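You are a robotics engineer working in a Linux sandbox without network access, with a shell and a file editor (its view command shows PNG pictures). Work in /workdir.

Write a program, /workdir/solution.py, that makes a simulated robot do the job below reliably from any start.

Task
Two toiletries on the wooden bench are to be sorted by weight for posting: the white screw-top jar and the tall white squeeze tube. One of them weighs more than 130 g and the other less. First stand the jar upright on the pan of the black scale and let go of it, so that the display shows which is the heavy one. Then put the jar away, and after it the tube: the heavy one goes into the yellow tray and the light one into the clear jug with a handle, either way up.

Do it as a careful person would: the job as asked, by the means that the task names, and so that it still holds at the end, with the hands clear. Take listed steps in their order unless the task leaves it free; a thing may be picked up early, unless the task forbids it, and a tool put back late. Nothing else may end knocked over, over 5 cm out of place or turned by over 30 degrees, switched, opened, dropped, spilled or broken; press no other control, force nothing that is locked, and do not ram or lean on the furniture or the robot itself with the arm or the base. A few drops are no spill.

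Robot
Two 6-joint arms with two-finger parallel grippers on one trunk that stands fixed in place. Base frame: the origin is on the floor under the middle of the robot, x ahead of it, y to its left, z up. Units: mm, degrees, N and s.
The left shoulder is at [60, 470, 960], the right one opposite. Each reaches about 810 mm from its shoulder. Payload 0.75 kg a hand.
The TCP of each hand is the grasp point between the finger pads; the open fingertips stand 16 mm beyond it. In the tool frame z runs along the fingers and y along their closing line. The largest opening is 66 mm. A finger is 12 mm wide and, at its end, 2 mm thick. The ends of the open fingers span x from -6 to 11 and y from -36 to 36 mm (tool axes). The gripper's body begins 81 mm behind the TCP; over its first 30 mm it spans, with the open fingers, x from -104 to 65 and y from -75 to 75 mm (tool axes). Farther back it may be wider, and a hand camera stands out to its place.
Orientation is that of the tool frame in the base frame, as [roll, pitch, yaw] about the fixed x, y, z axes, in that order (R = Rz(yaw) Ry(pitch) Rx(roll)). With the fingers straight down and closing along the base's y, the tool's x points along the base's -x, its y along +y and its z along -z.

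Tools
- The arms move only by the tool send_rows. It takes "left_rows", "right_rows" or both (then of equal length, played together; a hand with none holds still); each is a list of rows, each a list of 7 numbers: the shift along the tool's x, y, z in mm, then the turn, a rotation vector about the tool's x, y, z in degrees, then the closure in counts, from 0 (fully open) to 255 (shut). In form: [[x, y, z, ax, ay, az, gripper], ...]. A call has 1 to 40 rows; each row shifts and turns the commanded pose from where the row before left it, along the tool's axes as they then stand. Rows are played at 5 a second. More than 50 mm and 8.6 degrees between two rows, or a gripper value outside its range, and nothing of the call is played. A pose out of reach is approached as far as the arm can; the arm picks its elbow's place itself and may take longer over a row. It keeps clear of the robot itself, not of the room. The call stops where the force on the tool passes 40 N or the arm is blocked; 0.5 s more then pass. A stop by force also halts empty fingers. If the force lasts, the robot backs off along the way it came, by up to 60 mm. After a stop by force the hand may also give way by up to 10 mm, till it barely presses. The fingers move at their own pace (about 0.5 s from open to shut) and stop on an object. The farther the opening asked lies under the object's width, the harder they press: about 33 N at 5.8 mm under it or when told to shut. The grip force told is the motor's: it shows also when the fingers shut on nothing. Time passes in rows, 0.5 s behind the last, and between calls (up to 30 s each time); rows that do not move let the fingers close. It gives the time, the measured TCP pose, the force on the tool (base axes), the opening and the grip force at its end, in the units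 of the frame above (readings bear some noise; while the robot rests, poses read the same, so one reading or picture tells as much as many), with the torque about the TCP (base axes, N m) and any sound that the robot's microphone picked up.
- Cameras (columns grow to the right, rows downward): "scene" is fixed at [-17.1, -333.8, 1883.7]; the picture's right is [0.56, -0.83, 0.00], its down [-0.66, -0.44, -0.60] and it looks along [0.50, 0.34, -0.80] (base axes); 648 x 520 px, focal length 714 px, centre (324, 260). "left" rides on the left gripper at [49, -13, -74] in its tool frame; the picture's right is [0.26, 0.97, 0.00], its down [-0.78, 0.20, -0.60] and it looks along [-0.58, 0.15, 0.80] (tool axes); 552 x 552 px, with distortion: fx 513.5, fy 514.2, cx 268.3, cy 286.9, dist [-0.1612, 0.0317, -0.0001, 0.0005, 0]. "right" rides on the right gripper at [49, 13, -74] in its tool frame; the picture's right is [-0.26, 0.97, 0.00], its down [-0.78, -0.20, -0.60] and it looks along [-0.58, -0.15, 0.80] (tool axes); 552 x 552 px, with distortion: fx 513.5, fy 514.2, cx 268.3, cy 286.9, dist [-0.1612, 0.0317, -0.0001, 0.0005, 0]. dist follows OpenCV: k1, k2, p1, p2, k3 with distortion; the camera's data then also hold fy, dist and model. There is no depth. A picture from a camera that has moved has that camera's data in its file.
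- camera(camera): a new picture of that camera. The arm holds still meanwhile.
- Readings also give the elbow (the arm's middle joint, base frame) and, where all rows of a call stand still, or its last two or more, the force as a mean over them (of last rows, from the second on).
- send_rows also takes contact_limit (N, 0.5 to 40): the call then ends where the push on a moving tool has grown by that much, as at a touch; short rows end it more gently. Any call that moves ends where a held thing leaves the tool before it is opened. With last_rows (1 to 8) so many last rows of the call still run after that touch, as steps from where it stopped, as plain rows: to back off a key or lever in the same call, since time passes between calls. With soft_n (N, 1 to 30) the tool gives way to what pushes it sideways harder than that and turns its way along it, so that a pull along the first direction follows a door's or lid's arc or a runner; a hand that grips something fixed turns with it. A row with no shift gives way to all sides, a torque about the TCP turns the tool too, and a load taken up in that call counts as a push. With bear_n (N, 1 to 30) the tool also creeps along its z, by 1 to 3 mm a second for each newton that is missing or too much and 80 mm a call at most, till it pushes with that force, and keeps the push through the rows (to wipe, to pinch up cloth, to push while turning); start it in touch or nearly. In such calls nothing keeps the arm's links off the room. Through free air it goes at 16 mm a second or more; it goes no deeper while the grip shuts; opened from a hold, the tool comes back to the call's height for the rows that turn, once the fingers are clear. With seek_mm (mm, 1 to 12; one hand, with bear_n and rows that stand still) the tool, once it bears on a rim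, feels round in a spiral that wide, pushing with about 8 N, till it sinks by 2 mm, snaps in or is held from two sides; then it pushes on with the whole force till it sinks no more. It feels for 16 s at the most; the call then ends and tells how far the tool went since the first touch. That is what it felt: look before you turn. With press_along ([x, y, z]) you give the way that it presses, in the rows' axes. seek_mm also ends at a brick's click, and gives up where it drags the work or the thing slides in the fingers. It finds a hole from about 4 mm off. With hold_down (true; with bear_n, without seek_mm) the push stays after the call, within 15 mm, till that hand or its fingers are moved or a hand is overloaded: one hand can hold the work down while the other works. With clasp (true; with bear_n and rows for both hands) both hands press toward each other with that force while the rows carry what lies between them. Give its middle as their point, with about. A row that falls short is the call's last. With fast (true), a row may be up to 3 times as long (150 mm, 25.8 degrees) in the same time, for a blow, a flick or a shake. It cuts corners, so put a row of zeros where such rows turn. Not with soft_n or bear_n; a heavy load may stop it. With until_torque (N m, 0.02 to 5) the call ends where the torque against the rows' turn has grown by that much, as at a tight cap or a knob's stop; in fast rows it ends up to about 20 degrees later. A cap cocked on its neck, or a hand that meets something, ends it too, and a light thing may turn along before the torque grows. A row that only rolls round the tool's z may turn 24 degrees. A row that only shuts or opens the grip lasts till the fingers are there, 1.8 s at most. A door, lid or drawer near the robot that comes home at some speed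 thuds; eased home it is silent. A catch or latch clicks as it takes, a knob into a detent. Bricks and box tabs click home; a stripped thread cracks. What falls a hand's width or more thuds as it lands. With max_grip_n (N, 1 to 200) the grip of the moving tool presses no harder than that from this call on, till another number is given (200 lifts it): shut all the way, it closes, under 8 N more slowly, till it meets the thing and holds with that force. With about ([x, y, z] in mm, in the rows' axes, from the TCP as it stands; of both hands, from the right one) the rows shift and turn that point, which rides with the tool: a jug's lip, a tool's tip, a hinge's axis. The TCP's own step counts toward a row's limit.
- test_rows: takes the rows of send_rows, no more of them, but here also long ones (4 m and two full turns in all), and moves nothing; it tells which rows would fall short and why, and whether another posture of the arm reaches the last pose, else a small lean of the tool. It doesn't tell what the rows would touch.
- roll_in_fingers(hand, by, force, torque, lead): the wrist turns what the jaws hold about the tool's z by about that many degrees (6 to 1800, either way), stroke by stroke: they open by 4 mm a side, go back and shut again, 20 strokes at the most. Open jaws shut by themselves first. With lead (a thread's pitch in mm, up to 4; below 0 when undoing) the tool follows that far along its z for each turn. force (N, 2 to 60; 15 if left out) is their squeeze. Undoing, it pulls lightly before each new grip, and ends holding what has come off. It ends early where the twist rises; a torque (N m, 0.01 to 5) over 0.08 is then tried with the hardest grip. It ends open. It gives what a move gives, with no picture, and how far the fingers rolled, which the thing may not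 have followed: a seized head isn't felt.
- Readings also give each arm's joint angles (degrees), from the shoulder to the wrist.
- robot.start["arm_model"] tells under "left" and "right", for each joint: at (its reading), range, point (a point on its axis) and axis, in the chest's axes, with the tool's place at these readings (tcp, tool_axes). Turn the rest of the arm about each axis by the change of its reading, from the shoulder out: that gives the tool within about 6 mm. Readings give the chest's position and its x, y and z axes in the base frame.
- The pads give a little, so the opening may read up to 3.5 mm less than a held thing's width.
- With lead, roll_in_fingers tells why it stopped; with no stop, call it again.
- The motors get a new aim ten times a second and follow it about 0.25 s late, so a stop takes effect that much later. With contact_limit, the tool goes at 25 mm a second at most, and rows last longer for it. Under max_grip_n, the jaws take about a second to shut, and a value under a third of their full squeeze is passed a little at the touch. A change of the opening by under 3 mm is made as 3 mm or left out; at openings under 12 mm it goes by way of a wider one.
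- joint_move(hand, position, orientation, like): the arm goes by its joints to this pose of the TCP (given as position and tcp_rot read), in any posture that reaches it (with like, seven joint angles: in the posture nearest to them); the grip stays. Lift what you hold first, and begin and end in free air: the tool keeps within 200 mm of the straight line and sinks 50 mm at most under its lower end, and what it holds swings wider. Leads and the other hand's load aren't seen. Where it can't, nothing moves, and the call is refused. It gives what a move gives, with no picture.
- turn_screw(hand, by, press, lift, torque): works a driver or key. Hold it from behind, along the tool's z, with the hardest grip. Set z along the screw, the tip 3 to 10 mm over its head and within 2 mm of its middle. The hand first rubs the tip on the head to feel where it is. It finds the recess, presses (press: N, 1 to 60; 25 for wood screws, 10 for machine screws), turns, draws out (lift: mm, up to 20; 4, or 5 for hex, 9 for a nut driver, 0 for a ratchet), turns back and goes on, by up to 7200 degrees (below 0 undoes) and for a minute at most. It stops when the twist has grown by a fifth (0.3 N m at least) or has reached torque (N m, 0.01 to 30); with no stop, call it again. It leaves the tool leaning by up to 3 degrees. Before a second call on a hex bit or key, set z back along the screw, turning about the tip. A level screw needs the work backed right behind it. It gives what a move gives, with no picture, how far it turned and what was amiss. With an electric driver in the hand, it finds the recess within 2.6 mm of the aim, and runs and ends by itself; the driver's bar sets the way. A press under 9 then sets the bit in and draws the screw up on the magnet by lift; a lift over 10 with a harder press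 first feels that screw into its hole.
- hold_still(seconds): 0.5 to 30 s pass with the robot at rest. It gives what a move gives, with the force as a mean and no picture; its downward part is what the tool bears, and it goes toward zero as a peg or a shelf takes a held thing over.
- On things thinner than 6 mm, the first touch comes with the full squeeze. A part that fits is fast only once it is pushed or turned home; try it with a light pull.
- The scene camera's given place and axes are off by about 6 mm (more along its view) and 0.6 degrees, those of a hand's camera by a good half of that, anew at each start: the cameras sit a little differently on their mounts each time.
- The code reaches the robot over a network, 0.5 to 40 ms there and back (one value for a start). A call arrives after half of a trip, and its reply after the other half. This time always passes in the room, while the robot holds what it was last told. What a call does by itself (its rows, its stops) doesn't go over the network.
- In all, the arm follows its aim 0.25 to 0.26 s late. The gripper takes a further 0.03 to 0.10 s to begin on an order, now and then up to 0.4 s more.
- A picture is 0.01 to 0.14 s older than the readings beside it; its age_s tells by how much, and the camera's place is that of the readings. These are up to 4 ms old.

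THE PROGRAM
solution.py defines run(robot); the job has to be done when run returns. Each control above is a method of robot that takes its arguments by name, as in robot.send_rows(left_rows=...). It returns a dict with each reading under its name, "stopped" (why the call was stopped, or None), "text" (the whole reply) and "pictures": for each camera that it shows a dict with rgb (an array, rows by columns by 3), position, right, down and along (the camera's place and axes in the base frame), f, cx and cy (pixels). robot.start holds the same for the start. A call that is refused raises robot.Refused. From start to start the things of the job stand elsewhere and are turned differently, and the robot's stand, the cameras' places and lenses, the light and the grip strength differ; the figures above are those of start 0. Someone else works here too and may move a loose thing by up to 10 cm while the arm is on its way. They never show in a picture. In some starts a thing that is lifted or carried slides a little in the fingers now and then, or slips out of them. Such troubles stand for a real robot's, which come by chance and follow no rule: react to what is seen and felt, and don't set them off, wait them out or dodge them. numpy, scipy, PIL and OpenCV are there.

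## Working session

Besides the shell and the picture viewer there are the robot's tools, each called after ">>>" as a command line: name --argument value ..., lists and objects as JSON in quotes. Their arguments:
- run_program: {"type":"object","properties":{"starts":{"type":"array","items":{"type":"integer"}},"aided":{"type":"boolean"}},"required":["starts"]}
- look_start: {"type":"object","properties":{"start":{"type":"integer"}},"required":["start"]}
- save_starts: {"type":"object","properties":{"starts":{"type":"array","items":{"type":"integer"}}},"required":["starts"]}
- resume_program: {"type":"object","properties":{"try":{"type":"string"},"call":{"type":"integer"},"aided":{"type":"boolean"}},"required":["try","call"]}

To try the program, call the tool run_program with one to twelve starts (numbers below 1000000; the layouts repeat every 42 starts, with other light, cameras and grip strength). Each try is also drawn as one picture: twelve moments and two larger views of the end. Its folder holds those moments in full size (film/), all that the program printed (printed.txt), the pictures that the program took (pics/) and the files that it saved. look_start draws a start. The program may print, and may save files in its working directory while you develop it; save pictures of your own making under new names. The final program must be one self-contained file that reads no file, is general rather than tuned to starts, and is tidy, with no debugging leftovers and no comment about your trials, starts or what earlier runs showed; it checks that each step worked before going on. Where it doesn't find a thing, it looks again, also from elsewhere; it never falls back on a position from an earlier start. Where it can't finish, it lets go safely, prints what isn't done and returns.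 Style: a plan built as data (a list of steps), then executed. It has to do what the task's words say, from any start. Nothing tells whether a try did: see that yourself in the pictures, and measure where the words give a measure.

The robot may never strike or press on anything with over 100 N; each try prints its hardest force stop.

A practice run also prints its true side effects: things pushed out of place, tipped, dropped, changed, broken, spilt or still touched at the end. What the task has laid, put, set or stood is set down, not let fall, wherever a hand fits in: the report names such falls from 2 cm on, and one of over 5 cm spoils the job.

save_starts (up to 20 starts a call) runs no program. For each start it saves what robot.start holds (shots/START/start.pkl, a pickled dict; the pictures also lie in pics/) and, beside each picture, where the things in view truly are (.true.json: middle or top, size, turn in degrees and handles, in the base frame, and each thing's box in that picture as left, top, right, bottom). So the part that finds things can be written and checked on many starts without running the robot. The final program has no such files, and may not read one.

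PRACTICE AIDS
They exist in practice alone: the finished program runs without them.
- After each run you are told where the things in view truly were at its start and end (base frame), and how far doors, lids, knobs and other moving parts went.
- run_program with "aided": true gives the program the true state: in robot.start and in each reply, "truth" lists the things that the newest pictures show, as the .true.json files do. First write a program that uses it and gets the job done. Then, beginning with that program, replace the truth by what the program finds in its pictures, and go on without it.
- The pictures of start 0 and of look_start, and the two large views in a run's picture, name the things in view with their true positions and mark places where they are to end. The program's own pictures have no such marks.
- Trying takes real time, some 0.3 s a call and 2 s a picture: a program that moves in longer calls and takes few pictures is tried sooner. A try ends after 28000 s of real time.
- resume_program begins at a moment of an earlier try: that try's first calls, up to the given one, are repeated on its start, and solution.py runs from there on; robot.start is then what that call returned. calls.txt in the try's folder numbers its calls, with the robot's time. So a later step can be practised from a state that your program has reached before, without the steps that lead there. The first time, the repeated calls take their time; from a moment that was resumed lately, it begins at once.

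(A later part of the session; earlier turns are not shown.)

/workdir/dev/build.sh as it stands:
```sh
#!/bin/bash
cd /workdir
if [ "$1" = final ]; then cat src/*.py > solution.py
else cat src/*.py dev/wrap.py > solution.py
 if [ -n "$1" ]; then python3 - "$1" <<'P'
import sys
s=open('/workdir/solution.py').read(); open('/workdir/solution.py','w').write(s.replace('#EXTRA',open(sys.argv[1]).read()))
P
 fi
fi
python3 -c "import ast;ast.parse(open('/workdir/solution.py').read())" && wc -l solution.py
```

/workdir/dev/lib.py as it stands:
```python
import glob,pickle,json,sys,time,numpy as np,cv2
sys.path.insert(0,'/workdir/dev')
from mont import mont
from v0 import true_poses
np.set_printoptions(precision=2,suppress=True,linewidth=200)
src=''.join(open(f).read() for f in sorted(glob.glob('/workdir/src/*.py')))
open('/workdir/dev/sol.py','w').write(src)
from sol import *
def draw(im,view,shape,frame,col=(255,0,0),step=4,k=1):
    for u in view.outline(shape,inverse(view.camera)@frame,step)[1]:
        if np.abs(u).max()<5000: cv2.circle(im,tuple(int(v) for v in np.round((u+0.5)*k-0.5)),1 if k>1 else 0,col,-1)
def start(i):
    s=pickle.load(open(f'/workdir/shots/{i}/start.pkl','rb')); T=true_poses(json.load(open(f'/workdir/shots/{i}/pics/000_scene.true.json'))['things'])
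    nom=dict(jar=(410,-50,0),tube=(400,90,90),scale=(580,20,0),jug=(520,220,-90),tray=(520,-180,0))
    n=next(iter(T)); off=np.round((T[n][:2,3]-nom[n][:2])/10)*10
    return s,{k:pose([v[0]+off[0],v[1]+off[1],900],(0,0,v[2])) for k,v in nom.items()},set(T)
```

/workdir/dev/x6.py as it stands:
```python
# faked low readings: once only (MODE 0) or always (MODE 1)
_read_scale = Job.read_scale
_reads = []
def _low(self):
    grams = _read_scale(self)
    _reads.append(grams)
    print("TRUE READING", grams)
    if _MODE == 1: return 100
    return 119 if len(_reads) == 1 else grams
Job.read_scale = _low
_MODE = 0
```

>>> run_program --starts '[3,17,29]'

```text
start 3: the program ran to its end; ended at 267 s after 180 calls; force stops 0; side effects: none; picture: runs/028_start3/film.png
truly, at the start (base frame, mm): vitamin jar middle [460.0, -50.0, 951.0], turned 90.0 degrees; dosing scale pan top [648.0, 20.0, 918.0], turned -90.0 degrees; pocket finds tray inside top [570.0, -180.0, 904.0], turned -180.0 degrees; hand cream tube middle [450.0, 90.0, 990.0], turned 90.0 degrees; measuring jug middle [570.0, 198.0, 963.0], turned 90.0 degrees; door key middle [390.0, 460.0, 901.0], turned 130.0 degrees; coin middle [390.0, 520.0, 901.0], turned 90.0 degrees; coat button middle [390.0, 590.0, 902.0], turned 90.0 degrees
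truly, at the end (base frame, mm): vitamin jar middle [593.0, -179.0, 955.0], turned 88.0 degrees; dosing scale pan top [648.0, 20.0, 918.0], turned -90.0 degrees; pocket finds tray inside top [570.0, -180.0, 904.0], turned -180.0 degrees; hand cream tube middle [571.0, 222.0, 994.0], turned 143.0 degrees; measuring jug middle [570.0, 198.0, 963.0], turned 90.0 degrees
truly, parts that move: dosing scale tare button slides from 0 (shut) to 2 (open) mm: -0 at the start, -0 to -0 on the way, -0 at the end; sorting bench far right drawer slides from 0 (shut) to 336 (open) mm: 0 at the start, 0 to 0 on the way, 0 at the end; travel soap case lid turns from 0 (shut) to 120 (open) degrees: -0 at the start, -0 to -0 on the way, -0 at the end; hand vacuum power button slides from 0 (shut) to 2 (open) mm: -0 at the start, -0 to -0 on the way, -0 at the end; mending chest elastic drawer slides from 0 (shut) to 125 (open) mm: 0 at the start, 0 to 0 on the way, 0 at the end; mending chest ribbon drawer slides from 0 (shut) to 125 (open) mm: 0 at the start, 0 to 0 on the way, 0 at the end; ultraviolet steriliser start button slides from 0 (shut) to 3 (open) mm: -0 at the start, -0 to -0 on the way, -0 at the end; sorting bench right drawer slides from 0 (shut) to 336 (open) mm: 0 at the start, 0 to 0 on the way, 0 at the end
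[44] TRUE READING 161
[44] The scale shows 119 g for the jar.
[84] TRUE READING 161
[84] The scale shows 161 g for the jar.
[102] Setback at 'put the jar away': the right arm stopped in row 5 (right hand): the held thing left the tool; the commanded pose is now the measured one
[180] Done: the jar is in the tray, the tube is in the jug

start 17: the program ran to its end; ended at 294 s after 214 calls; force stops 0; side effects: none; picture: runs/028_start17/film.png
truly, at the start (base frame, mm): vitamin jar middle [410.0, -50.0, 951.0], turned 90.0 degrees; dosing scale pan top [598.0, 20.0, 918.0], turned -90.0 degrees; pocket finds tray inside top [520.0, -180.0, 904.0], turned -180.0 degrees; hand cream tube middle [400.0, 90.0, 990.0], turned 90.0 degrees; measuring jug middle [520.0, 198.0, 963.0], turned 90.0 degrees; door key middle [340.0, 460.0, 901.0], turned 130.0 degrees; coin middle [340.0, 520.0, 901.0], turned 90.0 degrees; coat button middle [340.0, 590.0, 902.0], turned 90.0 degrees; sorting bench right drawer middle [499.0, 437.0, 781.0], slid to 0.0 (shut 0.0, open 336.0); pocket finds tray middle [520.0, -180.0, 920.0], turned -180.0 degrees; ultraviolet steriliser start button middle [662.0, 390.0, 918.0], slid to -0.0 (shut 0.0, open 3.0); toothbrush middle [564.0, 732.0, 906.0], turned -158.0 degrees
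truly, at the end (base frame, mm): vitamin jar middle [522.0, -182.0, 955.0], turned 108.0 degrees; dosing scale pan top [598.0, 20.0, 918.0], turned -90.0 degrees; hand cream tube middle [519.0, 216.0, 994.0], turned 150.0 degrees; measuring jug middle [520.0, 198.0, 963.0], turned 90.0 degrees; coat button middle [340.0, 590.0, 902.0], turned 90.0 degrees; coin middle [340.0, 520.0, 901.0], turned 90.0 degrees; clothes peg middle [328.0, 899.0, 905.0], turned 101.0 degrees; clothes peg jaw middle [338.0, 899.0, 905.0], turned to -0.0 degrees (shut 0.0, open 20.0); door key middle [340.0, 460.0, 901.0], turned 130.0 degrees; clothes peg middle [328.0, 999.0, 905.0], turned 95.0 degrees; clothes peg jaw middle [338.0, 999.0, 905.0], turned to -0.0 degrees (shut 0.0, open 20.0)
truly, parts that move: sorting bench right drawer slides from 0 (shut) to 336 (open) mm: 0 at the start, 0 to 0 on the way, 0 at the end; ultraviolet steriliser start button slides from 0 (shut) to 3 (open) mm: -0 at the start, -0 to -0 on the way, -0 at the end; clothes peg jaw turns from 0 (shut) to 20 (open) degrees: -0 at the start, -0 to -0 on the way, -0 at the end; clothes peg jaw turns from 0 (shut) to 20 (open) degrees: -0 at the start, -0 to -0 on the way, -0 at the end; dosing scale tare button slides from 0 (shut) to 2 (open) mm: -0 at the start, -0 to -0 on the way, -0 at the end; clothes peg jaw turns from 0 (shut) to 20 (open) degrees: -0 at the start, -0 to -0 on the way, -0 at the end; sorting bench far right drawer slides from 0 (shut) to 336 (open) mm: 0 at the start, 0 to 0 on the way, 0 at the end; travel soap case lid turns from 0 (shut) to 120 (open) degrees: -0 at the start, -0 to -0 on the way, -0 at the end
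[43] TRUE READING 161
[43] The scale shows 119 g for the jar.
[84] TRUE READING 161
[84] The scale shows 161 g for the jar.
[146] Setback at 'put the tube away': the tube slid in the fingers
[173] Setback at 'put the tube away': the tube slid in the fingers
[214] Done: the jar is in the tray, the tube is in the jug

start 29: the program ran to its end; ended at 248 s after 160 calls; force stops 0; side effects: none; picture: runs/028_start29/film.png
truly, at the start (base frame, mm): vitamin jar middle [460.0, 0.0, 951.0], turned 90.0 degrees; dosing scale pan top [648.0, 70.0, 918.0], turned -90.0 degrees; pocket finds tray inside top [570.0, -130.0, 904.0], turned -180.0 degrees; hand cream tube middle [450.0, 140.0, 990.0], turned 90.0 degrees; measuring jug middle [570.0, 248.0, 963.0], turned 90.0 degrees; vitamin jar lid middle [460.0, 0.0, 998.0], turned 90.0 degrees; dosing scale tare button middle [544.0, 15.0, 919.0], slid to -0.0 (shut 0.0, open 2.0)
truly, at the end (base frame, mm): vitamin jar middle [575.0, -133.0, 955.0], turned 103.0 degrees; dosing scale pan top [648.0, 70.0, 918.0], turned -90.0 degrees; pocket finds tray inside top [570.0, -130.0, 904.0], turned 180.0 degrees; hand cream tube middle [572.0, 266.0, 994.0], turned 154.0 degrees; measuring jug middle [570.0, 248.0, 963.0], turned 90.0 degrees; coat button middle [390.0, 640.0, 902.0], turned 90.0 degrees; coin middle [390.0, 570.0, 901.0], turned 90.0 degrees; door key middle [390.0, 510.0, 901.0], turned 130.0 degrees; clothes peg jaw middle [388.0, 949.0, 905.0], turned to -0.0 degrees (shut 0.0, open 20.0)
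truly, parts that move: dosing scale tare button slides from 0 (shut) to 2 (open) mm: -0 at the start, -0 to -0 on the way, -0 at the end; clothes peg jaw turns from 0 (shut) to 20 (open) degrees: -0 at the start, -0 to -0 on the way, -0 at the end; sorting bench far right drawer slides from 0 (shut) to 336 (open) mm: 0 at the start, 0 to 0 on the way, 0 at the end; travel soap case lid turns from 0 (shut) to 120 (open) degrees: -0 at the start, -0 to -0 on the way, -0 at the end; mending chest ribbon drawer slides from 0 (shut) to 125 (open) mm: 0 at the start, 0 to 0 on the way, 0 at the end; mending chest elastic drawer slides from 0 (shut) to 125 (open) mm: 0 at the start, 0 to 0 on the way, 0 at the end; hand vacuum power button slides from 0 (shut) to 2 (open) mm: -0 at the start, -0 to -0 on the way, -0 at the end; sorting bench right drawer slides from 0 (shut) to 336 (open) mm: 0 at the start, 0 to 0 on the way, 0 at the end
[44] TRUE READING 161
[44] The scale shows 119 g for the jar.
[85] TRUE READING 161
[85] The scale shows 161 g for the jar.
[160] Done: the jar is in the tray, the tube is in the jug
```

```bash
cd /workdir/dev && python3 rl.py 028_start3 b 92 112; cd .. && sed -i 's/_MODE = 0/_MODE = 1/' dev/x6.py && dev/build.sh /workdir/dev/x6.py
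```

```text
92 right [ 529.  -48. 1056.] 
93 r put/pick/go_straight/follow 5 t161 [ 568  -30 1024] F20 w65.7 
94 r put/pick/go_straight/follow 1 t162 [ 571  -30 1029] F21 w65.7 
95 r put/pick/go_straight/follow 1 t163 [ 571  -28 1031] F6 w65.7 
96 right [ 573.  -28. 1030.] 
97 r put/pick/go_straight/follow 5 t164 [ 604   -4 1006] F27 w65.7 
98 r put/pick/go_straight/follow 1 t165 [ 607   -5 1010] F26 w65.7 
99 r put/pick/go_straight/follow 1 t166 [ 607   -4 1011] F14 w65.7 
100 right [ 608.   -4. 1011.] 
101 r pick/grip_and_lift/grip/set_opening 2 t168 [ 607   -3 1012] F6 w40.5 
102 r pick/grip_and_lift/go_straight/follow 5 t170 [ 601   -9 1054] F14 w0.0 stopped in row 5 (right hand): the held thing left the tool; the commanded pose is now the measured one
103 r release/set_opening 2 t171 [ 601   -9 1054] F6 w26.1 
104 r release/withdraw/go_straight/follow 8 t173 [ 526  -63 1120] F20 w26.1 
105 r release/withdraw/set_opening 2 t174 [ 526  -64 1120] F22 w66.0 
106 r survey/park/travel/follow 33 t182 [ 153 -695 1140] F12 w66.0 
107 scene  
108 r choose_hand/inspect/travel/follow 28 t189 [ 432 -100 1094] F17 w66.0 
109 scene  
110 right [ 433.  -99. 1093.] 
111 r put/pick/travel/follow 10 t192 [ 538  -43 1053] F7 w66.0 
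112 scene  
1944 solution.py
```

View /workdir/runs/028_start3/film.png

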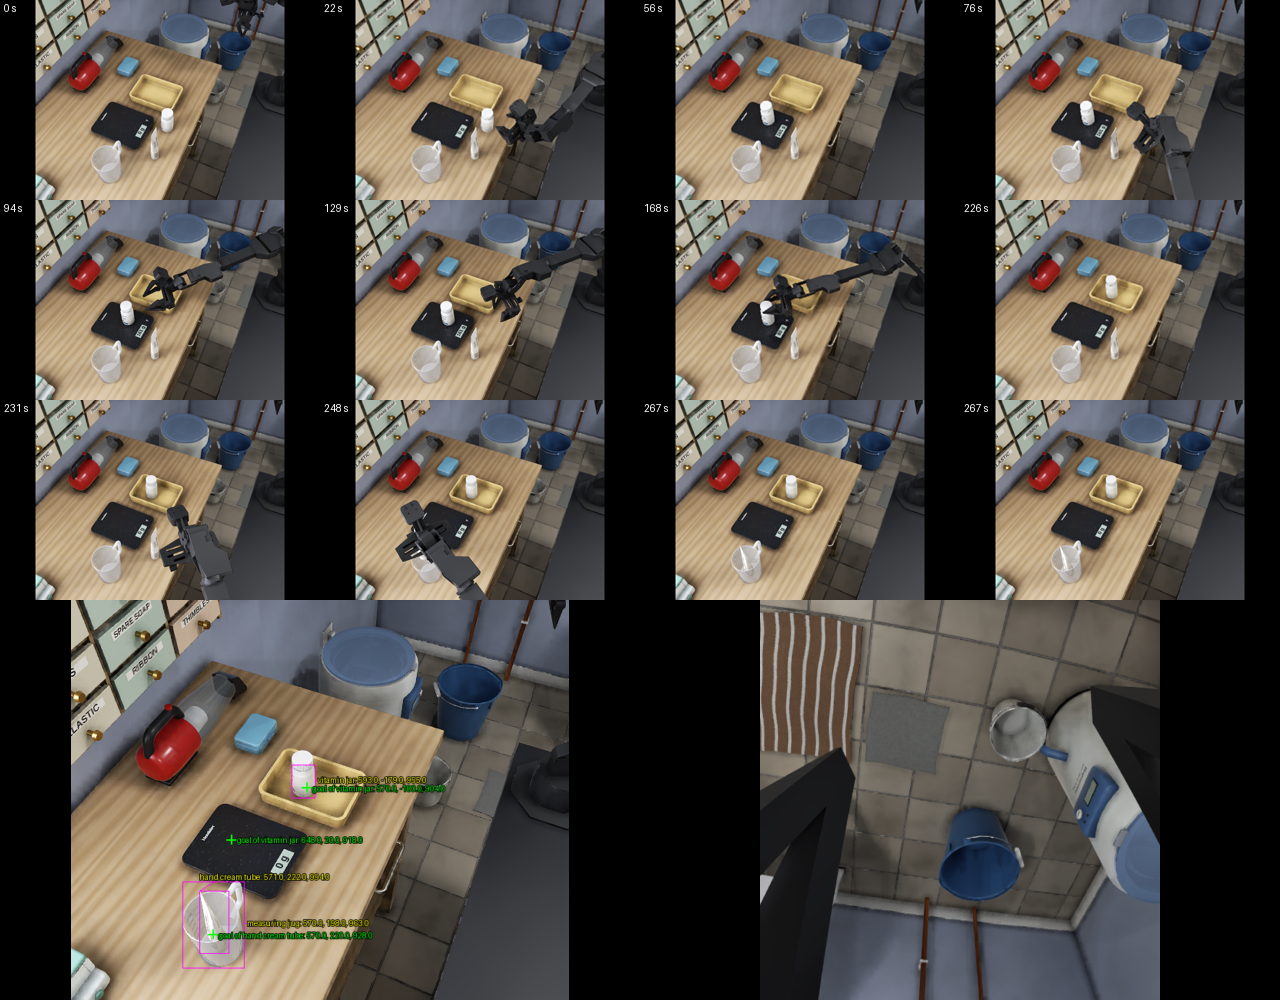

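>>> run_program --starts '[5,22]'

```text
start 5: the program ran to its end; ended at 230 s after 157 calls; force stops 0; side effects: none; picture: runs/029_start5/film.png
truly, at the start (base frame, mm): vitamin jar middle [410.0, -50.0, 951.0], turned 90.0 degrees; dosing scale pan top [598.0, 20.0, 918.0], turned -90.0 degrees; pocket finds tray inside top [520.0, -180.0, 904.0], turned -180.0 degrees; hand cream tube middle [400.0, 90.0, 990.0], turned 90.0 degrees; measuring jug middle [520.0, 198.0, 963.0], turned 90.0 degrees; door key middle [340.0, 460.0, 901.0], turned 130.0 degrees; coin middle [340.0, 520.0, 901.0], turned 90.0 degrees; coat button middle [340.0, 590.0, 902.0], turned 90.0 degrees; sorting bench right drawer middle [499.0, 437.0, 781.0], slid to 0.0 (shut 0.0, open 336.0); ultraviolet steriliser start button middle [662.0, 390.0, 918.0], slid to -0.0 (shut 0.0, open 3.0); pocket finds tray middle [520.0, -180.0, 920.0], turned -180.0 degrees; toothbrush middle [564.0, 732.0, 906.0], turned -158.0 degrees
truly, at the end (base frame, mm): vitamin jar middle [520.0, 219.0, 955.0], turned 62.0 degrees; dosing scale pan top [598.0, 20.0, 918.0], turned -90.0 degrees; pocket finds tray inside top [520.0, -180.0, 904.0], turned 180.0 degrees; hand cream tube middle [521.0, -179.0, 994.0], turned 41.0 degrees; measuring jug middle [519.0, 199.0, 963.0], turned 92.0 degrees
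truly, parts that move: sorting bench right drawer slides from 0 (shut) to 336 (open) mm: 0 at the start, 0 to 0 on the way, 0 at the end; ultraviolet steriliser start button slides from 0 (shut) to 3 (open) mm: -0 at the start, -0 to -0 on the way, -0 at the end; dosing scale tare button slides from 0 (shut) to 2 (open) mm: -0 at the start, -0 to -0 on the way, -0 at the end; sorting bench far right drawer slides from 0 (shut) to 336 (open) mm: 0 at the start, 0 to 0 on the way, 0 at the end; travel soap case lid turns from 0 (shut) to 120 (open) degrees: -0 at the start, -0 to -0 on the way, -0 at the end; mending chest elastic drawer slides from 0 (shut) to 125 (open) mm: 0 at the start, 0 to 0 on the way, 0 at the end; mending chest ribbon drawer slides from 0 (shut) to 125 (open) mm: 0 at the start, 0 to 0 on the way, 0 at the end; mending chest spare soap drawer slides from 0 (shut) to 125 (open) mm: 0 at the start, 0 to 0 on the way, 0 at the end
[43] TRUE READING 161
[43] The scale shows 100 g for the jar.
[83] TRUE READING 161
[83] The scale shows 100 g for the jar.
[157] Done: the tube is in the tray, the jar is in the jug

start 22: the program ran to its end; ended at 280 s after 165 calls; force stops 0; side effects: none; picture: runs/029_start22/film.png
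truly, at the start (base frame, mm): vitamin jar middle [410.0, -50.0, 951.0], turned 90.0 degrees; dosing scale pan top [598.0, 20.0, 918.0], turned -90.0 degrees; pocket finds tray inside top [520.0, -180.0, 904.0], turned -180.0 degrees; hand cream tube middle [400.0, 90.0, 990.0], turned 90.0 degrees; measuring jug middle [520.0, 198.0, 963.0], turned 90.0 degrees; door key middle [340.0, 460.0, 901.0], turned 130.0 degrees; coin middle [340.0, 520.0, 901.0], turned 90.0 degrees; coat button middle [340.0, 590.0, 902.0], turned 90.0 degrees; sorting bench right drawer middle [499.0, 437.0, 781.0], slid to 0.0 (shut 0.0, open 336.0); ultraviolet steriliser start button middle [662.0, 390.0, 918.0], slid to -0.0 (shut 0.0, open 3.0); pocket finds tray middle [520.0, -180.0, 920.0], turned -180.0 degrees; toothbrush middle [564.0, 732.0, 906.0], turned -158.0 degrees
truly, at the end (base frame, mm): vitamin jar middle [520.0, 219.0, 955.0], turned 112.0 degrees; dosing scale pan top [598.0, 20.0, 918.0], turned -90.0 degrees; pocket finds tray inside top [520.0, -180.0, 904.0], turned -180.0 degrees; hand cream tube middle [515.0, -183.0, 994.0], turned 29.0 degrees; measuring jug middle [518.0, 198.0, 963.0], turned 89.0 degrees; coat button middle [340.0, 590.0, 902.0], turned 90.0 degrees; coin middle [340.0, 520.0, 901.0], turned 90.0 degrees; clothes peg middle [328.0, 899.0, 905.0], turned 101.0 degrees; clothes peg jaw middle [338.0, 899.0, 905.0], turned to -0.0 degrees (shut 0.0, open 20.0); door key middle [340.0, 460.0, 901.0], turned 130.0 degrees; clothes peg middle [328.0, 999.0, 905.0], turned 95.0 degrees; clothes peg jaw middle [338.0, 999.0, 905.0], turned to -0.0 degrees (shut 0.0, open 20.0)
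truly, parts that move: sorting bench right drawer slides from 0 (shut) to 336 (open) mm: 0 at the start, 0 to 0 on the way, 0 at the end; ultraviolet steriliser start button slides from 0 (shut) to 3 (open) mm: -0 at the start, -0 to -0 on the way, -0 at the end; clothes peg jaw turns from 0 (shut) to 20 (open) degrees: -0 at the start, -0 to -0 on the way, -0 at the end; clothes peg jaw turns from 0 (shut) to 20 (open) degrees: -0 at the start, -0 to -0 on the way, -0 at the end; dosing scale tare button slides from 0 (shut) to 2 (open) mm: -0 at the start, -0 to -0 on the way, -0 at the end; clothes peg jaw turns from 0 (shut) to 20 (open) degrees: -0 at the start, -0 to -0 on the way, -0 at the end; sorting bench far right drawer slides from 0 (shut) to 336 (open) mm: 0 at the start, 0 to 0 on the way, 0 at the end; travel soap case lid turns from 0 (shut) to 120 (open) degrees: -0 at the start, -0 to -0 on the way, -0 at the end
[51] TRUE READING 161
[51] The scale shows 100 g for the jar.
[91] TRUE READING 161
[91] The scale shows 100 g for the jar.
[165] Done: the tube is in the tray, the jar is in the jug
```

```bash
cd /workdir && cat src/20_shapes.py src/30_view.py
```

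```text
# ---------------------------------------------------------------- shapes

def ring(z, half_x, half_y=None):
    angles = np.linspace(0, 2 * np.pi, 32, endpoint=False)
    return np.column_stack([half_x * np.cos(angles), (half_y or half_x) * np.sin(angles),
                            np.full(len(angles), z)])


def plate(z, length, width, corner=0, x=0):
    """A level rectangle with rounded corners."""
    return np.array([(x + sx * (length / 2 - corner) + corner * np.cos(angle),
                      sy * (width / 2 - corner) + corner * np.sin(angle), z)
                     for k, (sx, sy) in enumerate([(1, 1), (-1, 1), (-1, -1), (1, -1)])
                     for angle in np.linspace(k, k + 1, 5 if corner else 1) * np.pi / 2])


def rod(start, end, radius):
    axes = np.linalg.svd([np.subtract(end, start)])[2]
    loop = ring(0, radius)[::4, :2] @ axes[1:]
    return [loop + start, loop + end]


def wall_marks(radius, bands, ribs):
    """Points and directions of the bands round a wall and the ribs along it, at these heights."""
    return np.vstack([np.hstack(walk(ring(z, radius), 4)) for z in bands]
                     + [[(*point, 0, 0, 1) for point in ring(z, radius)] for z in ribs])


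@dataclass(eq=False)
class Shape:
    """Convex parts, each lofted through its loops.

    `lines` show from above; `marks` lie on a wall round the z axis and show on its near side.
    """
    parts: list
    lines: list = field(default_factory=list)
    marks: np.ndarray = field(default_factory=lambda: np.zeros((0, 6)))
    hollow: bool = False
    grain: float = 4

    @cached_property
    def corners(self):
        return [np.vstack(part) for part in self.parts]

    @cached_property
    def middle(self):
        return (self.corners[0].min(0) + self.corners[0].max(0)) / 2

    @cached_property
    def skin(self):
        """Points all over the surface."""
        points = []
        for part in self.parts:
            bottom, top = (0.02 * loop + 0.98 * loop.mean(0) for loop in (part[0], part[-1]))
            loops = [bottom, *part] if self.hollow else [bottom, *part, top]
            for low, high in zip(loops, loops[1:]):
                count = int(np.linalg.norm(high - low, axis=1).max() / self.grain) + 2
                points += [walk(low + share * (high - low), self.grain)[0]
                           for share in np.linspace(0, 1, count)]
        return np.vstack(points + self.corners)

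    @cached_property
    def distances(self):
        """Distances to the surface on a 3 mm grid, and the grid's corner."""
        corner = self.skin.min(0) - 75
        is_air = np.ones(np.ceil((self.skin.max(0) + 75 - corner) / 3).astype(int), bool)
        is_air[tuple(np.round((self.skin - corner) / 3).astype(int).T)] = False
        return np.minimum(distance_transform_edt(is_air, 3), 70).astype(np.float32), corner

    def gaps(self, points):
        """Distance of each point from the surface, 70 mm at the most."""
        distances, corner = self.distances
        cells = ((points - (corner - 1.5)) / 3).astype(np.int32)
        return distances.take(np.ravel_multi_index(np.moveaxis(cells, -1, 0), distances.shape, "clip"))


@dataclass(eq=False)
class Kind:
    """A thing of the job, with its origin under its foot.

    `front` is the bonus for a pose that faces the robot, where the picture leaves it in doubt.
    """
    shape: Shape
    colour: str
    yaws: tuple
    search_step: float
    floor: float = 0
    floor_size: tuple = (0, 0)
    front: float = 0
    lying: np.ndarray = None
    upended: np.ndarray = None
    close_up: Shape = None

    @cached_property
    def height(self):
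        return self.shape.skin[:, 2].max()


JUG_HANDLE = [(46, 0, 110), (86.5, 0, 102.5), (78, 0, 39), (42, 0, 33)]
DISPLAY_X, PAN_X = -86, 18

KINDS = {
    "scale": Kind(
        Shape([[plate(0, 199, 154, 15), plate(11, 215, 166, 15), plate(17.5, 215, 166, 15)]],
              [plate(17.5, 24.5, 60.5, x=DISPLAY_X)]),
        "black", tuple(range(0, 180, 10)), 8, floor=18, floor_size=(215, 166), front=0.045),
    "tray": Kind(
        Shape([[plate(0, 197, 133, 10), plate(38.5, 208.5, 149, 18)]],
              [plate(38.5, 208.5, 149, 18), plate(38.5, 193.5, 135, 11)], hollow=True),
        "yellow", tuple(range(0, 180, 10)), 8, floor=4, floor_size=(186, 126)),
    "jug": Kind(
        Shape([[ring(0, 38), ring(124.3, 48.3)],
               *(rod(a, b, 5.5) for a, b in zip(JUG_HANDLE, JUG_HANDLE[1:]))],
              [ring(124.3, 48.2)], hollow=True),
        "white", (0, 90, 180, 270), 5, floor=5, floor_size=(70, 70)),
    "jar": Kind(
        Shape([[ring(0, 22), ring(4, 25.2), ring(68.5, 25.2), ring(83, 19.7)],
               [ring(84.5, 22.6), ring(104.5, 22.6)]], [ring(104.5, 22.6)]),
        "white", (0,), 4, lying=pose((-50, 0, 25), (0, 90, 0)),
        close_up=Shape([[ring(0, 22), ring(4, 25.2), ring(69.5, 25.2), ring(81, 20)],
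                        [ring(81, 20), ring(88.8, 20)], [ring(84, 22.4), ring(85.5, 22.4)],
                        [ring(88.8, 22.3), ring(104.9, 22.3)]],
                       [ring(104.9, 22.3)], wall_marks(22.3, (85.5, 88.8), (94, 100)))),
    "tube": Kind(
        Shape([[ring(21, 15.4), ring(55, 16.6, 14), ring(90, 17.8, 10.9), ring(140, 19.8, 5.8),
                ring(168, 20.8, 1.6), ring(179.5, 20, 0.8)], [ring(0, 14.6), ring(19.5, 14.6)]]),
        "white", (0, 45, 90, 135), 4,
        lying=pose((-85, 0, 17), (0, 95, 0)) @ pose(turn=(0, 0, 90)),
        upended=pose((0, 0, 180), (180, 0, 0))),
}

FINGER = [np.array([(-1.6, 0, 16), (8.65, 0, 16), (8.15, 2.35, 16), (-3, 1, 16)]),
          np.array([(-21.1, 5.2, -40), (17, 0, -40), (20, 24.95, -40), (-8.2, 21, -40)])]
FINGER_ROOT = [FINGER[1], plate(-81, 50, 40) + (0, 22, 0)]
CAMERA_FACE = np.array([(60, 36, -52), (60, -36, -52), (26, -36, -78), (26, 36, -78)], float)
ARM_RADIUS = 45
PALM = Shape([[plate(-81, 169, 150, x=-19.5), plate(-125, 169, 150, x=-19.5)],
              [CAMERA_FACE, CAMERA_FACE + (14, 0, -20)],
              rod((0, 0, -125), (0, 0, -200), ARM_RADIUS)], grain=18)
FULL_OPENING = 66
BETWEEN_FINGERS = grid((-3, -60, -38), (9, 60, 16), 6) * (1, 0.5, 1)


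@lru_cache(maxsize=None)
def fingers(opening, roots=True):
    """Both fingers in the tool frame, at an opening in mm."""
    parts = (FINGER, FINGER_ROOT) if roots else (FINGER,)
    return Shape([[(loop + (0, opening / 2, 0)) * (1, side, 1) for loop in part]
                  for side in (1, -1) for part in parts], grain=9)


# ---------------------------------------------------------------- pictures

def camera_pose(picture):
    axes = np.column_stack([picture["right"], picture["down"], picture["along"]])
    return pose(picture["position"], Rotation.from_matrix(axes).as_matrix())


def sample(image, pixels):
    flat = pixels.reshape(-1, 2).astype(np.float32)
    block = np.resize(flat, (len(flat) // 1024 + 1, 1024, 2))
    values = cv2.remap(image, block, None, cv2.INTER_LINEAR).reshape(-1, *image.shape[2:])
    return values[:len(flat)].reshape(*pixels.shape[:-1], *image.shape[2:])


def doubled(normals):
    """Directions at twice their angle, so that opposite ones count alike."""
    x, y = normals[..., 0], normals[..., 1]
    return np.stack([x * x - y * y, 2 * x * y], -1)


def within(polygon, pixels, margin):
    legs = np.roll(polygon, -1, 0) - polygon
    normals = legs[:, ::-1] * (1, -1) / (np.linalg.norm(legs, axis=1)[:, None] + 1e-9)
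    return (pixels @ normals.T - (polygon * normals).sum(1) < -margin).all(1)


def soft_step(values, width):
    return (0.5 + 0.5 * np.tanh(values / width)).astype(np.float32)


class View:
    """A picture freed of distortion, with its edges and its camera's pose.

    Methods that take `seen` want the shape's pose in the camera's frame.
    """

    def __init__(self, picture, shrink=1):
        rgb = picture["rgb"]
        self.camera = camera_pose(picture)
        self.focal = picture["f"]
        self.centre = np.array([picture["cx"], picture["cy"]], float)
        valid = np.ones(rgb.shape[:2], np.uint8)
        if "dist" in picture:
            lens = np.array([[self.focal, 0, picture["cx"]], [0, picture["fy"], picture["cy"]],
                             [0, 0, 1]])
            self.centre += 20
            ideal = np.array([[self.focal, 0, self.centre[0]], [0, self.focal, self.centre[1]],
                              [0, 0, 1]])
            maps = cv2.initUndistortRectifyMap(lens, np.array(picture["dist"], float), None, ideal,
                                               (rgb.shape[1] + 40, rgb.shape[0] + 40), cv2.CV_32FC1)
            valid = cv2.remap(valid, *maps, cv2.INTER_NEAREST)
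            rgb = cv2.remap(rgb, *maps, cv2.INTER_LINEAR, borderMode=cv2.BORDER_REPLICATE)
        rgb, valid = (cv2.resize(image, None, fx=1 / shrink, fy=1 / shrink, interpolation=cv2.INTER_AREA)
                      for image in (rgb, valid))
        self.focal, self.centre = self.focal / shrink, (self.centre + 0.5) / shrink - 0.5
        self.rgb = rgb.astype(np.float32)
        self.valid = cv2.erode(valid, np.ones((5, 5), np.uint8), borderValue=0)
        self.free = self.valid.copy()
        self.changed = None
        red, green, blue = cv2.split(self.rgb / 160)
        self.tones = cv2.merge([(red + green + blue) / 3, 2 * (red - green), 2 * (green - blue)])
        self.tensor = cv2.GaussianBlur(self.gradients(0.8), (0, 0), 0.7)
        # A broad slope of brightness, such as glare, is no edge.
        glare = cv2.erode(self.tensor[..., 2], np.ones((11, 11), np.uint8))[..., None]
        self.edges = self.tensor[..., :2] / (self.tensor[..., 2:] + 3 * glare + 0.025 ** 2)

    def gradients(self, blur):
        """Structure tensor: the doubled direction of the gradient, then its energy."""
        tones = cv2.GaussianBlur(self.tones, (0, 0), blur)
        gx, gy = (cv2.Sobel(tones, cv2.CV_32F, *order, scale=1 / 8) for order in ((1, 0), (0, 1)))
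        return np.dstack([(gx * gx - gy * gy).sum(2), 2 * (gx * gy).sum(2),
                          (gx * gx + gy * gy).sum(2)])

    def soft_edges(self, blur):
        tensor = self.gradients(blur) * blur ** 2
        return tensor[..., :2] / (tensor[..., 2:] + 0.05 ** 2) * self.free[..., None]

    @cached_property
    def logs(self):
        return np.log(cv2.GaussianBlur(self.rgb, (0, 0), 1) + 4)

    def compare_with(self, earlier):
        """Note how much each pixel differs from an earlier picture of the same fixed camera."""
        change = cv2.blur(self.logs - earlier.logs, (3, 3))
        self.changed = soft_step(np.abs(change - np.median(change, (0, 1))).max(2) - 0.09, 0.03)

    @cached_property
    def colours(self):
        """How much each pixel looks white, yellow or black beside the bench's wood."""
        warmth, light = self.logs[..., 0] - self.logs[..., 2], self.logs.mean(2)
        spots = grid(*BENCH_AREA, 15)
        pixels = self.project(apply(inverse(self.camera), np.c_[spots, np.full(len(spots), BENCH_Z)]))
        pixels = pixels[sample(self.free, pixels) > 0]
        warmths, lights = (sample(image, pixels) if len(pixels) else image for image in (warmth, light))
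        wood = max(np.percentile(warmths, 62), 0.2)
        warmth, light = warmth / wood, light - np.median(lights[warmths >= np.median(warmths)])
        return {"white": soft_step(0.85 - warmth, 0.15) * soft_step(light + 0.6, 0.15),
                "yellow": soft_step(warmth - 0.9, 0.2) * soft_step(light + 0.7, 0.15),
                "black": soft_step(0.75 - warmth, 0.2) * (0.6 + 0.4 * soft_step(-light, 0.3))}

    def project(self, points):
        return self.focal * points[..., :2] / np.maximum(points[..., 2:], 1) + self.centre

    def hulls(self, shape, seen):
        """Each part's silhouette, as points of the shape and as pixels."""
        found = []
        for corners in shape.corners:
            points = apply(seen, corners)
            ahead = points[:, 2] > 12
            if ahead.sum() > 3:
                pixels = self.project(points[ahead]).astype(np.float32)
                order = cv2.convexHull(pixels, returnPoints=False).ravel()
                found.append((corners[ahead][order], pixels[order]))
        return found

    def cover(self, mask, shape, frame, margin):
        """Blank out in the mask what the shape hides, and some pixels around it."""
        for _, polygon in self.hulls(shape, inverse(self.camera) @ frame):
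            polygon = np.round(polygon).astype(np.int32)
            cv2.fillConvexPoly(mask, polygon, 0)
            cv2.polylines(mask, [polygon], True, 0, 2 * margin + 1)

    def outline(self, shape, seen, step=4):
        """Points of the shape on its visible edges, their pixels and the normals there."""
        hulls, eye = self.hulls(shape, seen), inverse(seen)[:3, 3]
        pieces = [shape.marks[((eye[:2] - shape.marks[:, :2]) * shape.marks[:, :2]).sum(1) > 0]]
        lines = [line for line in shape.lines if eye[2] > line[0, 2]]
        for index, loop in enumerate([hull[0] for hull in hulls] + lines):
            points, directions = walk(loop, step)
            pixels = self.project(apply(seen, points))
            is_line = index >= len(hulls)
            inside = np.zeros(len(points), bool)
            for other, (_, polygon) in enumerate(hulls):
                if other != index and (is_line or other or not shape.hollow):
                    inside |= within(polygon, pixels, 1.5 if is_line else -1)
            pieces.append(np.c_[points, directions][inside == is_line])
        points, directions = np.hsplit(np.vstack(pieces), 2)
        pixels = self.project(apply(seen, points))
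        along = self.project(apply(seen, points + 0.5 * directions)) - pixels
        normals = along[:, ::-1] * (1, -1) / (np.linalg.norm(along, axis=1)[:, None] + 1e-9)
        return points, pixels, normals

    def nearest_edges(self, pixels, normals, reach):
        """Distance along each normal to the likeliest edge, and that edge's strength."""
        offsets = np.arange(-reach - 1, reach + 2)
        tensor = sample(self.tensor, pixels[:, None] + offsets[:, None] * normals[:, None])
        across = 2 * (tensor[..., :2] * doubled(normals)[:, None]).sum(2) - tensor[..., 2]
        slope = np.sqrt(np.maximum(across, 0))
        before, here, after = slope[:, :-2], slope[:, 1:-1], slope[:, 2:]
        strength = here / (here + 0.04) * ((here >= before) & (here > after))
        best = (strength * np.exp(-(offsets[1:-1] / reach) ** 2)).argmax(1)
        at = np.arange(len(best)), best
        bend = np.minimum(before[at] - 2 * here[at] + after[at], -1e-9)
        fine = np.clip(0.5 * (before[at] - after[at]) / bend, -0.5, 0.5)
        return offsets[best + 1] + fine, strength[at]

    def support(self, shape, seen, free):
        """How well edges bear out the visible outline (0 to 1), and the share that is visible."""
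        _, pixels, normals = self.outline(shape, seen)
        visible = sample(free, pixels) > 0
        if visible.sum() < 5:
            return 0.0, 0.0
        pixels, normals = pixels[visible], normals[visible]
        agreement = (sample(self.edges, pixels) * doubled(normals)).sum(1)
        # Short ends count nearly as much as long sides.
        weights = 1 / (3 + (normals @ normals.T > 0.9).sum(1))
        return float(np.average(agreement, weights=weights)), float(visible.mean())


@dataclass
class Term:
    """A shape in a view; `seen` gives its pose in the camera's frame for some parameters."""
    view: View
    shape: Shape
    seen: Callable
    free: np.ndarray
    reach: float = 1.0

    def evidence(self, values):
        support, visible = self.view.support(self.shape, self.seen(values), self.free)
        return (support - 0.2) * visible ** 0.5

    def gaps(self, values, reach):
        """Per outline point: how it moves with each parameter, its edge's distance and weight."""
        points, pixels, normals = self.view.outline(self.shape, self.seen(values))
        visible = sample(self.free, pixels) > 0
        points, pixels, normals = points[visible], pixels[visible], normals[visible]
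        if len(points) < 4:
            return np.zeros((0, len(values))), np.zeros(0), np.zeros(0)
        reach = max(2, round(reach * self.reach))
        slopes = [((self.view.project(apply(self.seen(values + step), points)) - pixels)
                   * normals).sum(1) / 0.05 for step in 0.05 * np.eye(len(values))]
        gaps, strengths = self.view.nearest_edges(pixels, normals, reach)
        return np.column_stack(slopes) / reach, gaps / reach, (strengths / 0.6) ** 2


def fit(terms, spreads, reaches, start=None):
    """Parameters that lay the outlines on edges, held near zero by their expected spreads."""
    prior = np.asarray(spreads, float) ** -2
    values = np.zeros(len(prior)) if start is None else np.array(start, float)
    for reach in reaches:
        slopes, gaps, strengths = map(np.concatenate, zip(*(term.gaps(values, reach) for term in terms)))
        change = np.zeros(len(values))
        for _ in range(4):
            weights = strengths / (1 + ((gaps - slopes @ change) / 0.3) ** 2)
            change = np.linalg.solve(slopes.T @ (weights[:, None] * slopes) + np.diag(prior),
                                     slopes.T @ (weights * gaps) - prior * values)
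        values = values + change
    return values


def peaks(places, scores, apart, count):
    """Indices of the best scores whose places lie some way from each other."""
    chosen = []
    for index in np.argsort(-scores)[:3000]:
        if all(np.linalg.norm(places[index] - places[other]) > apart for other in chosen):
            chosen.append(index)
            if len(chosen) == count:
                break
    return chosen
```

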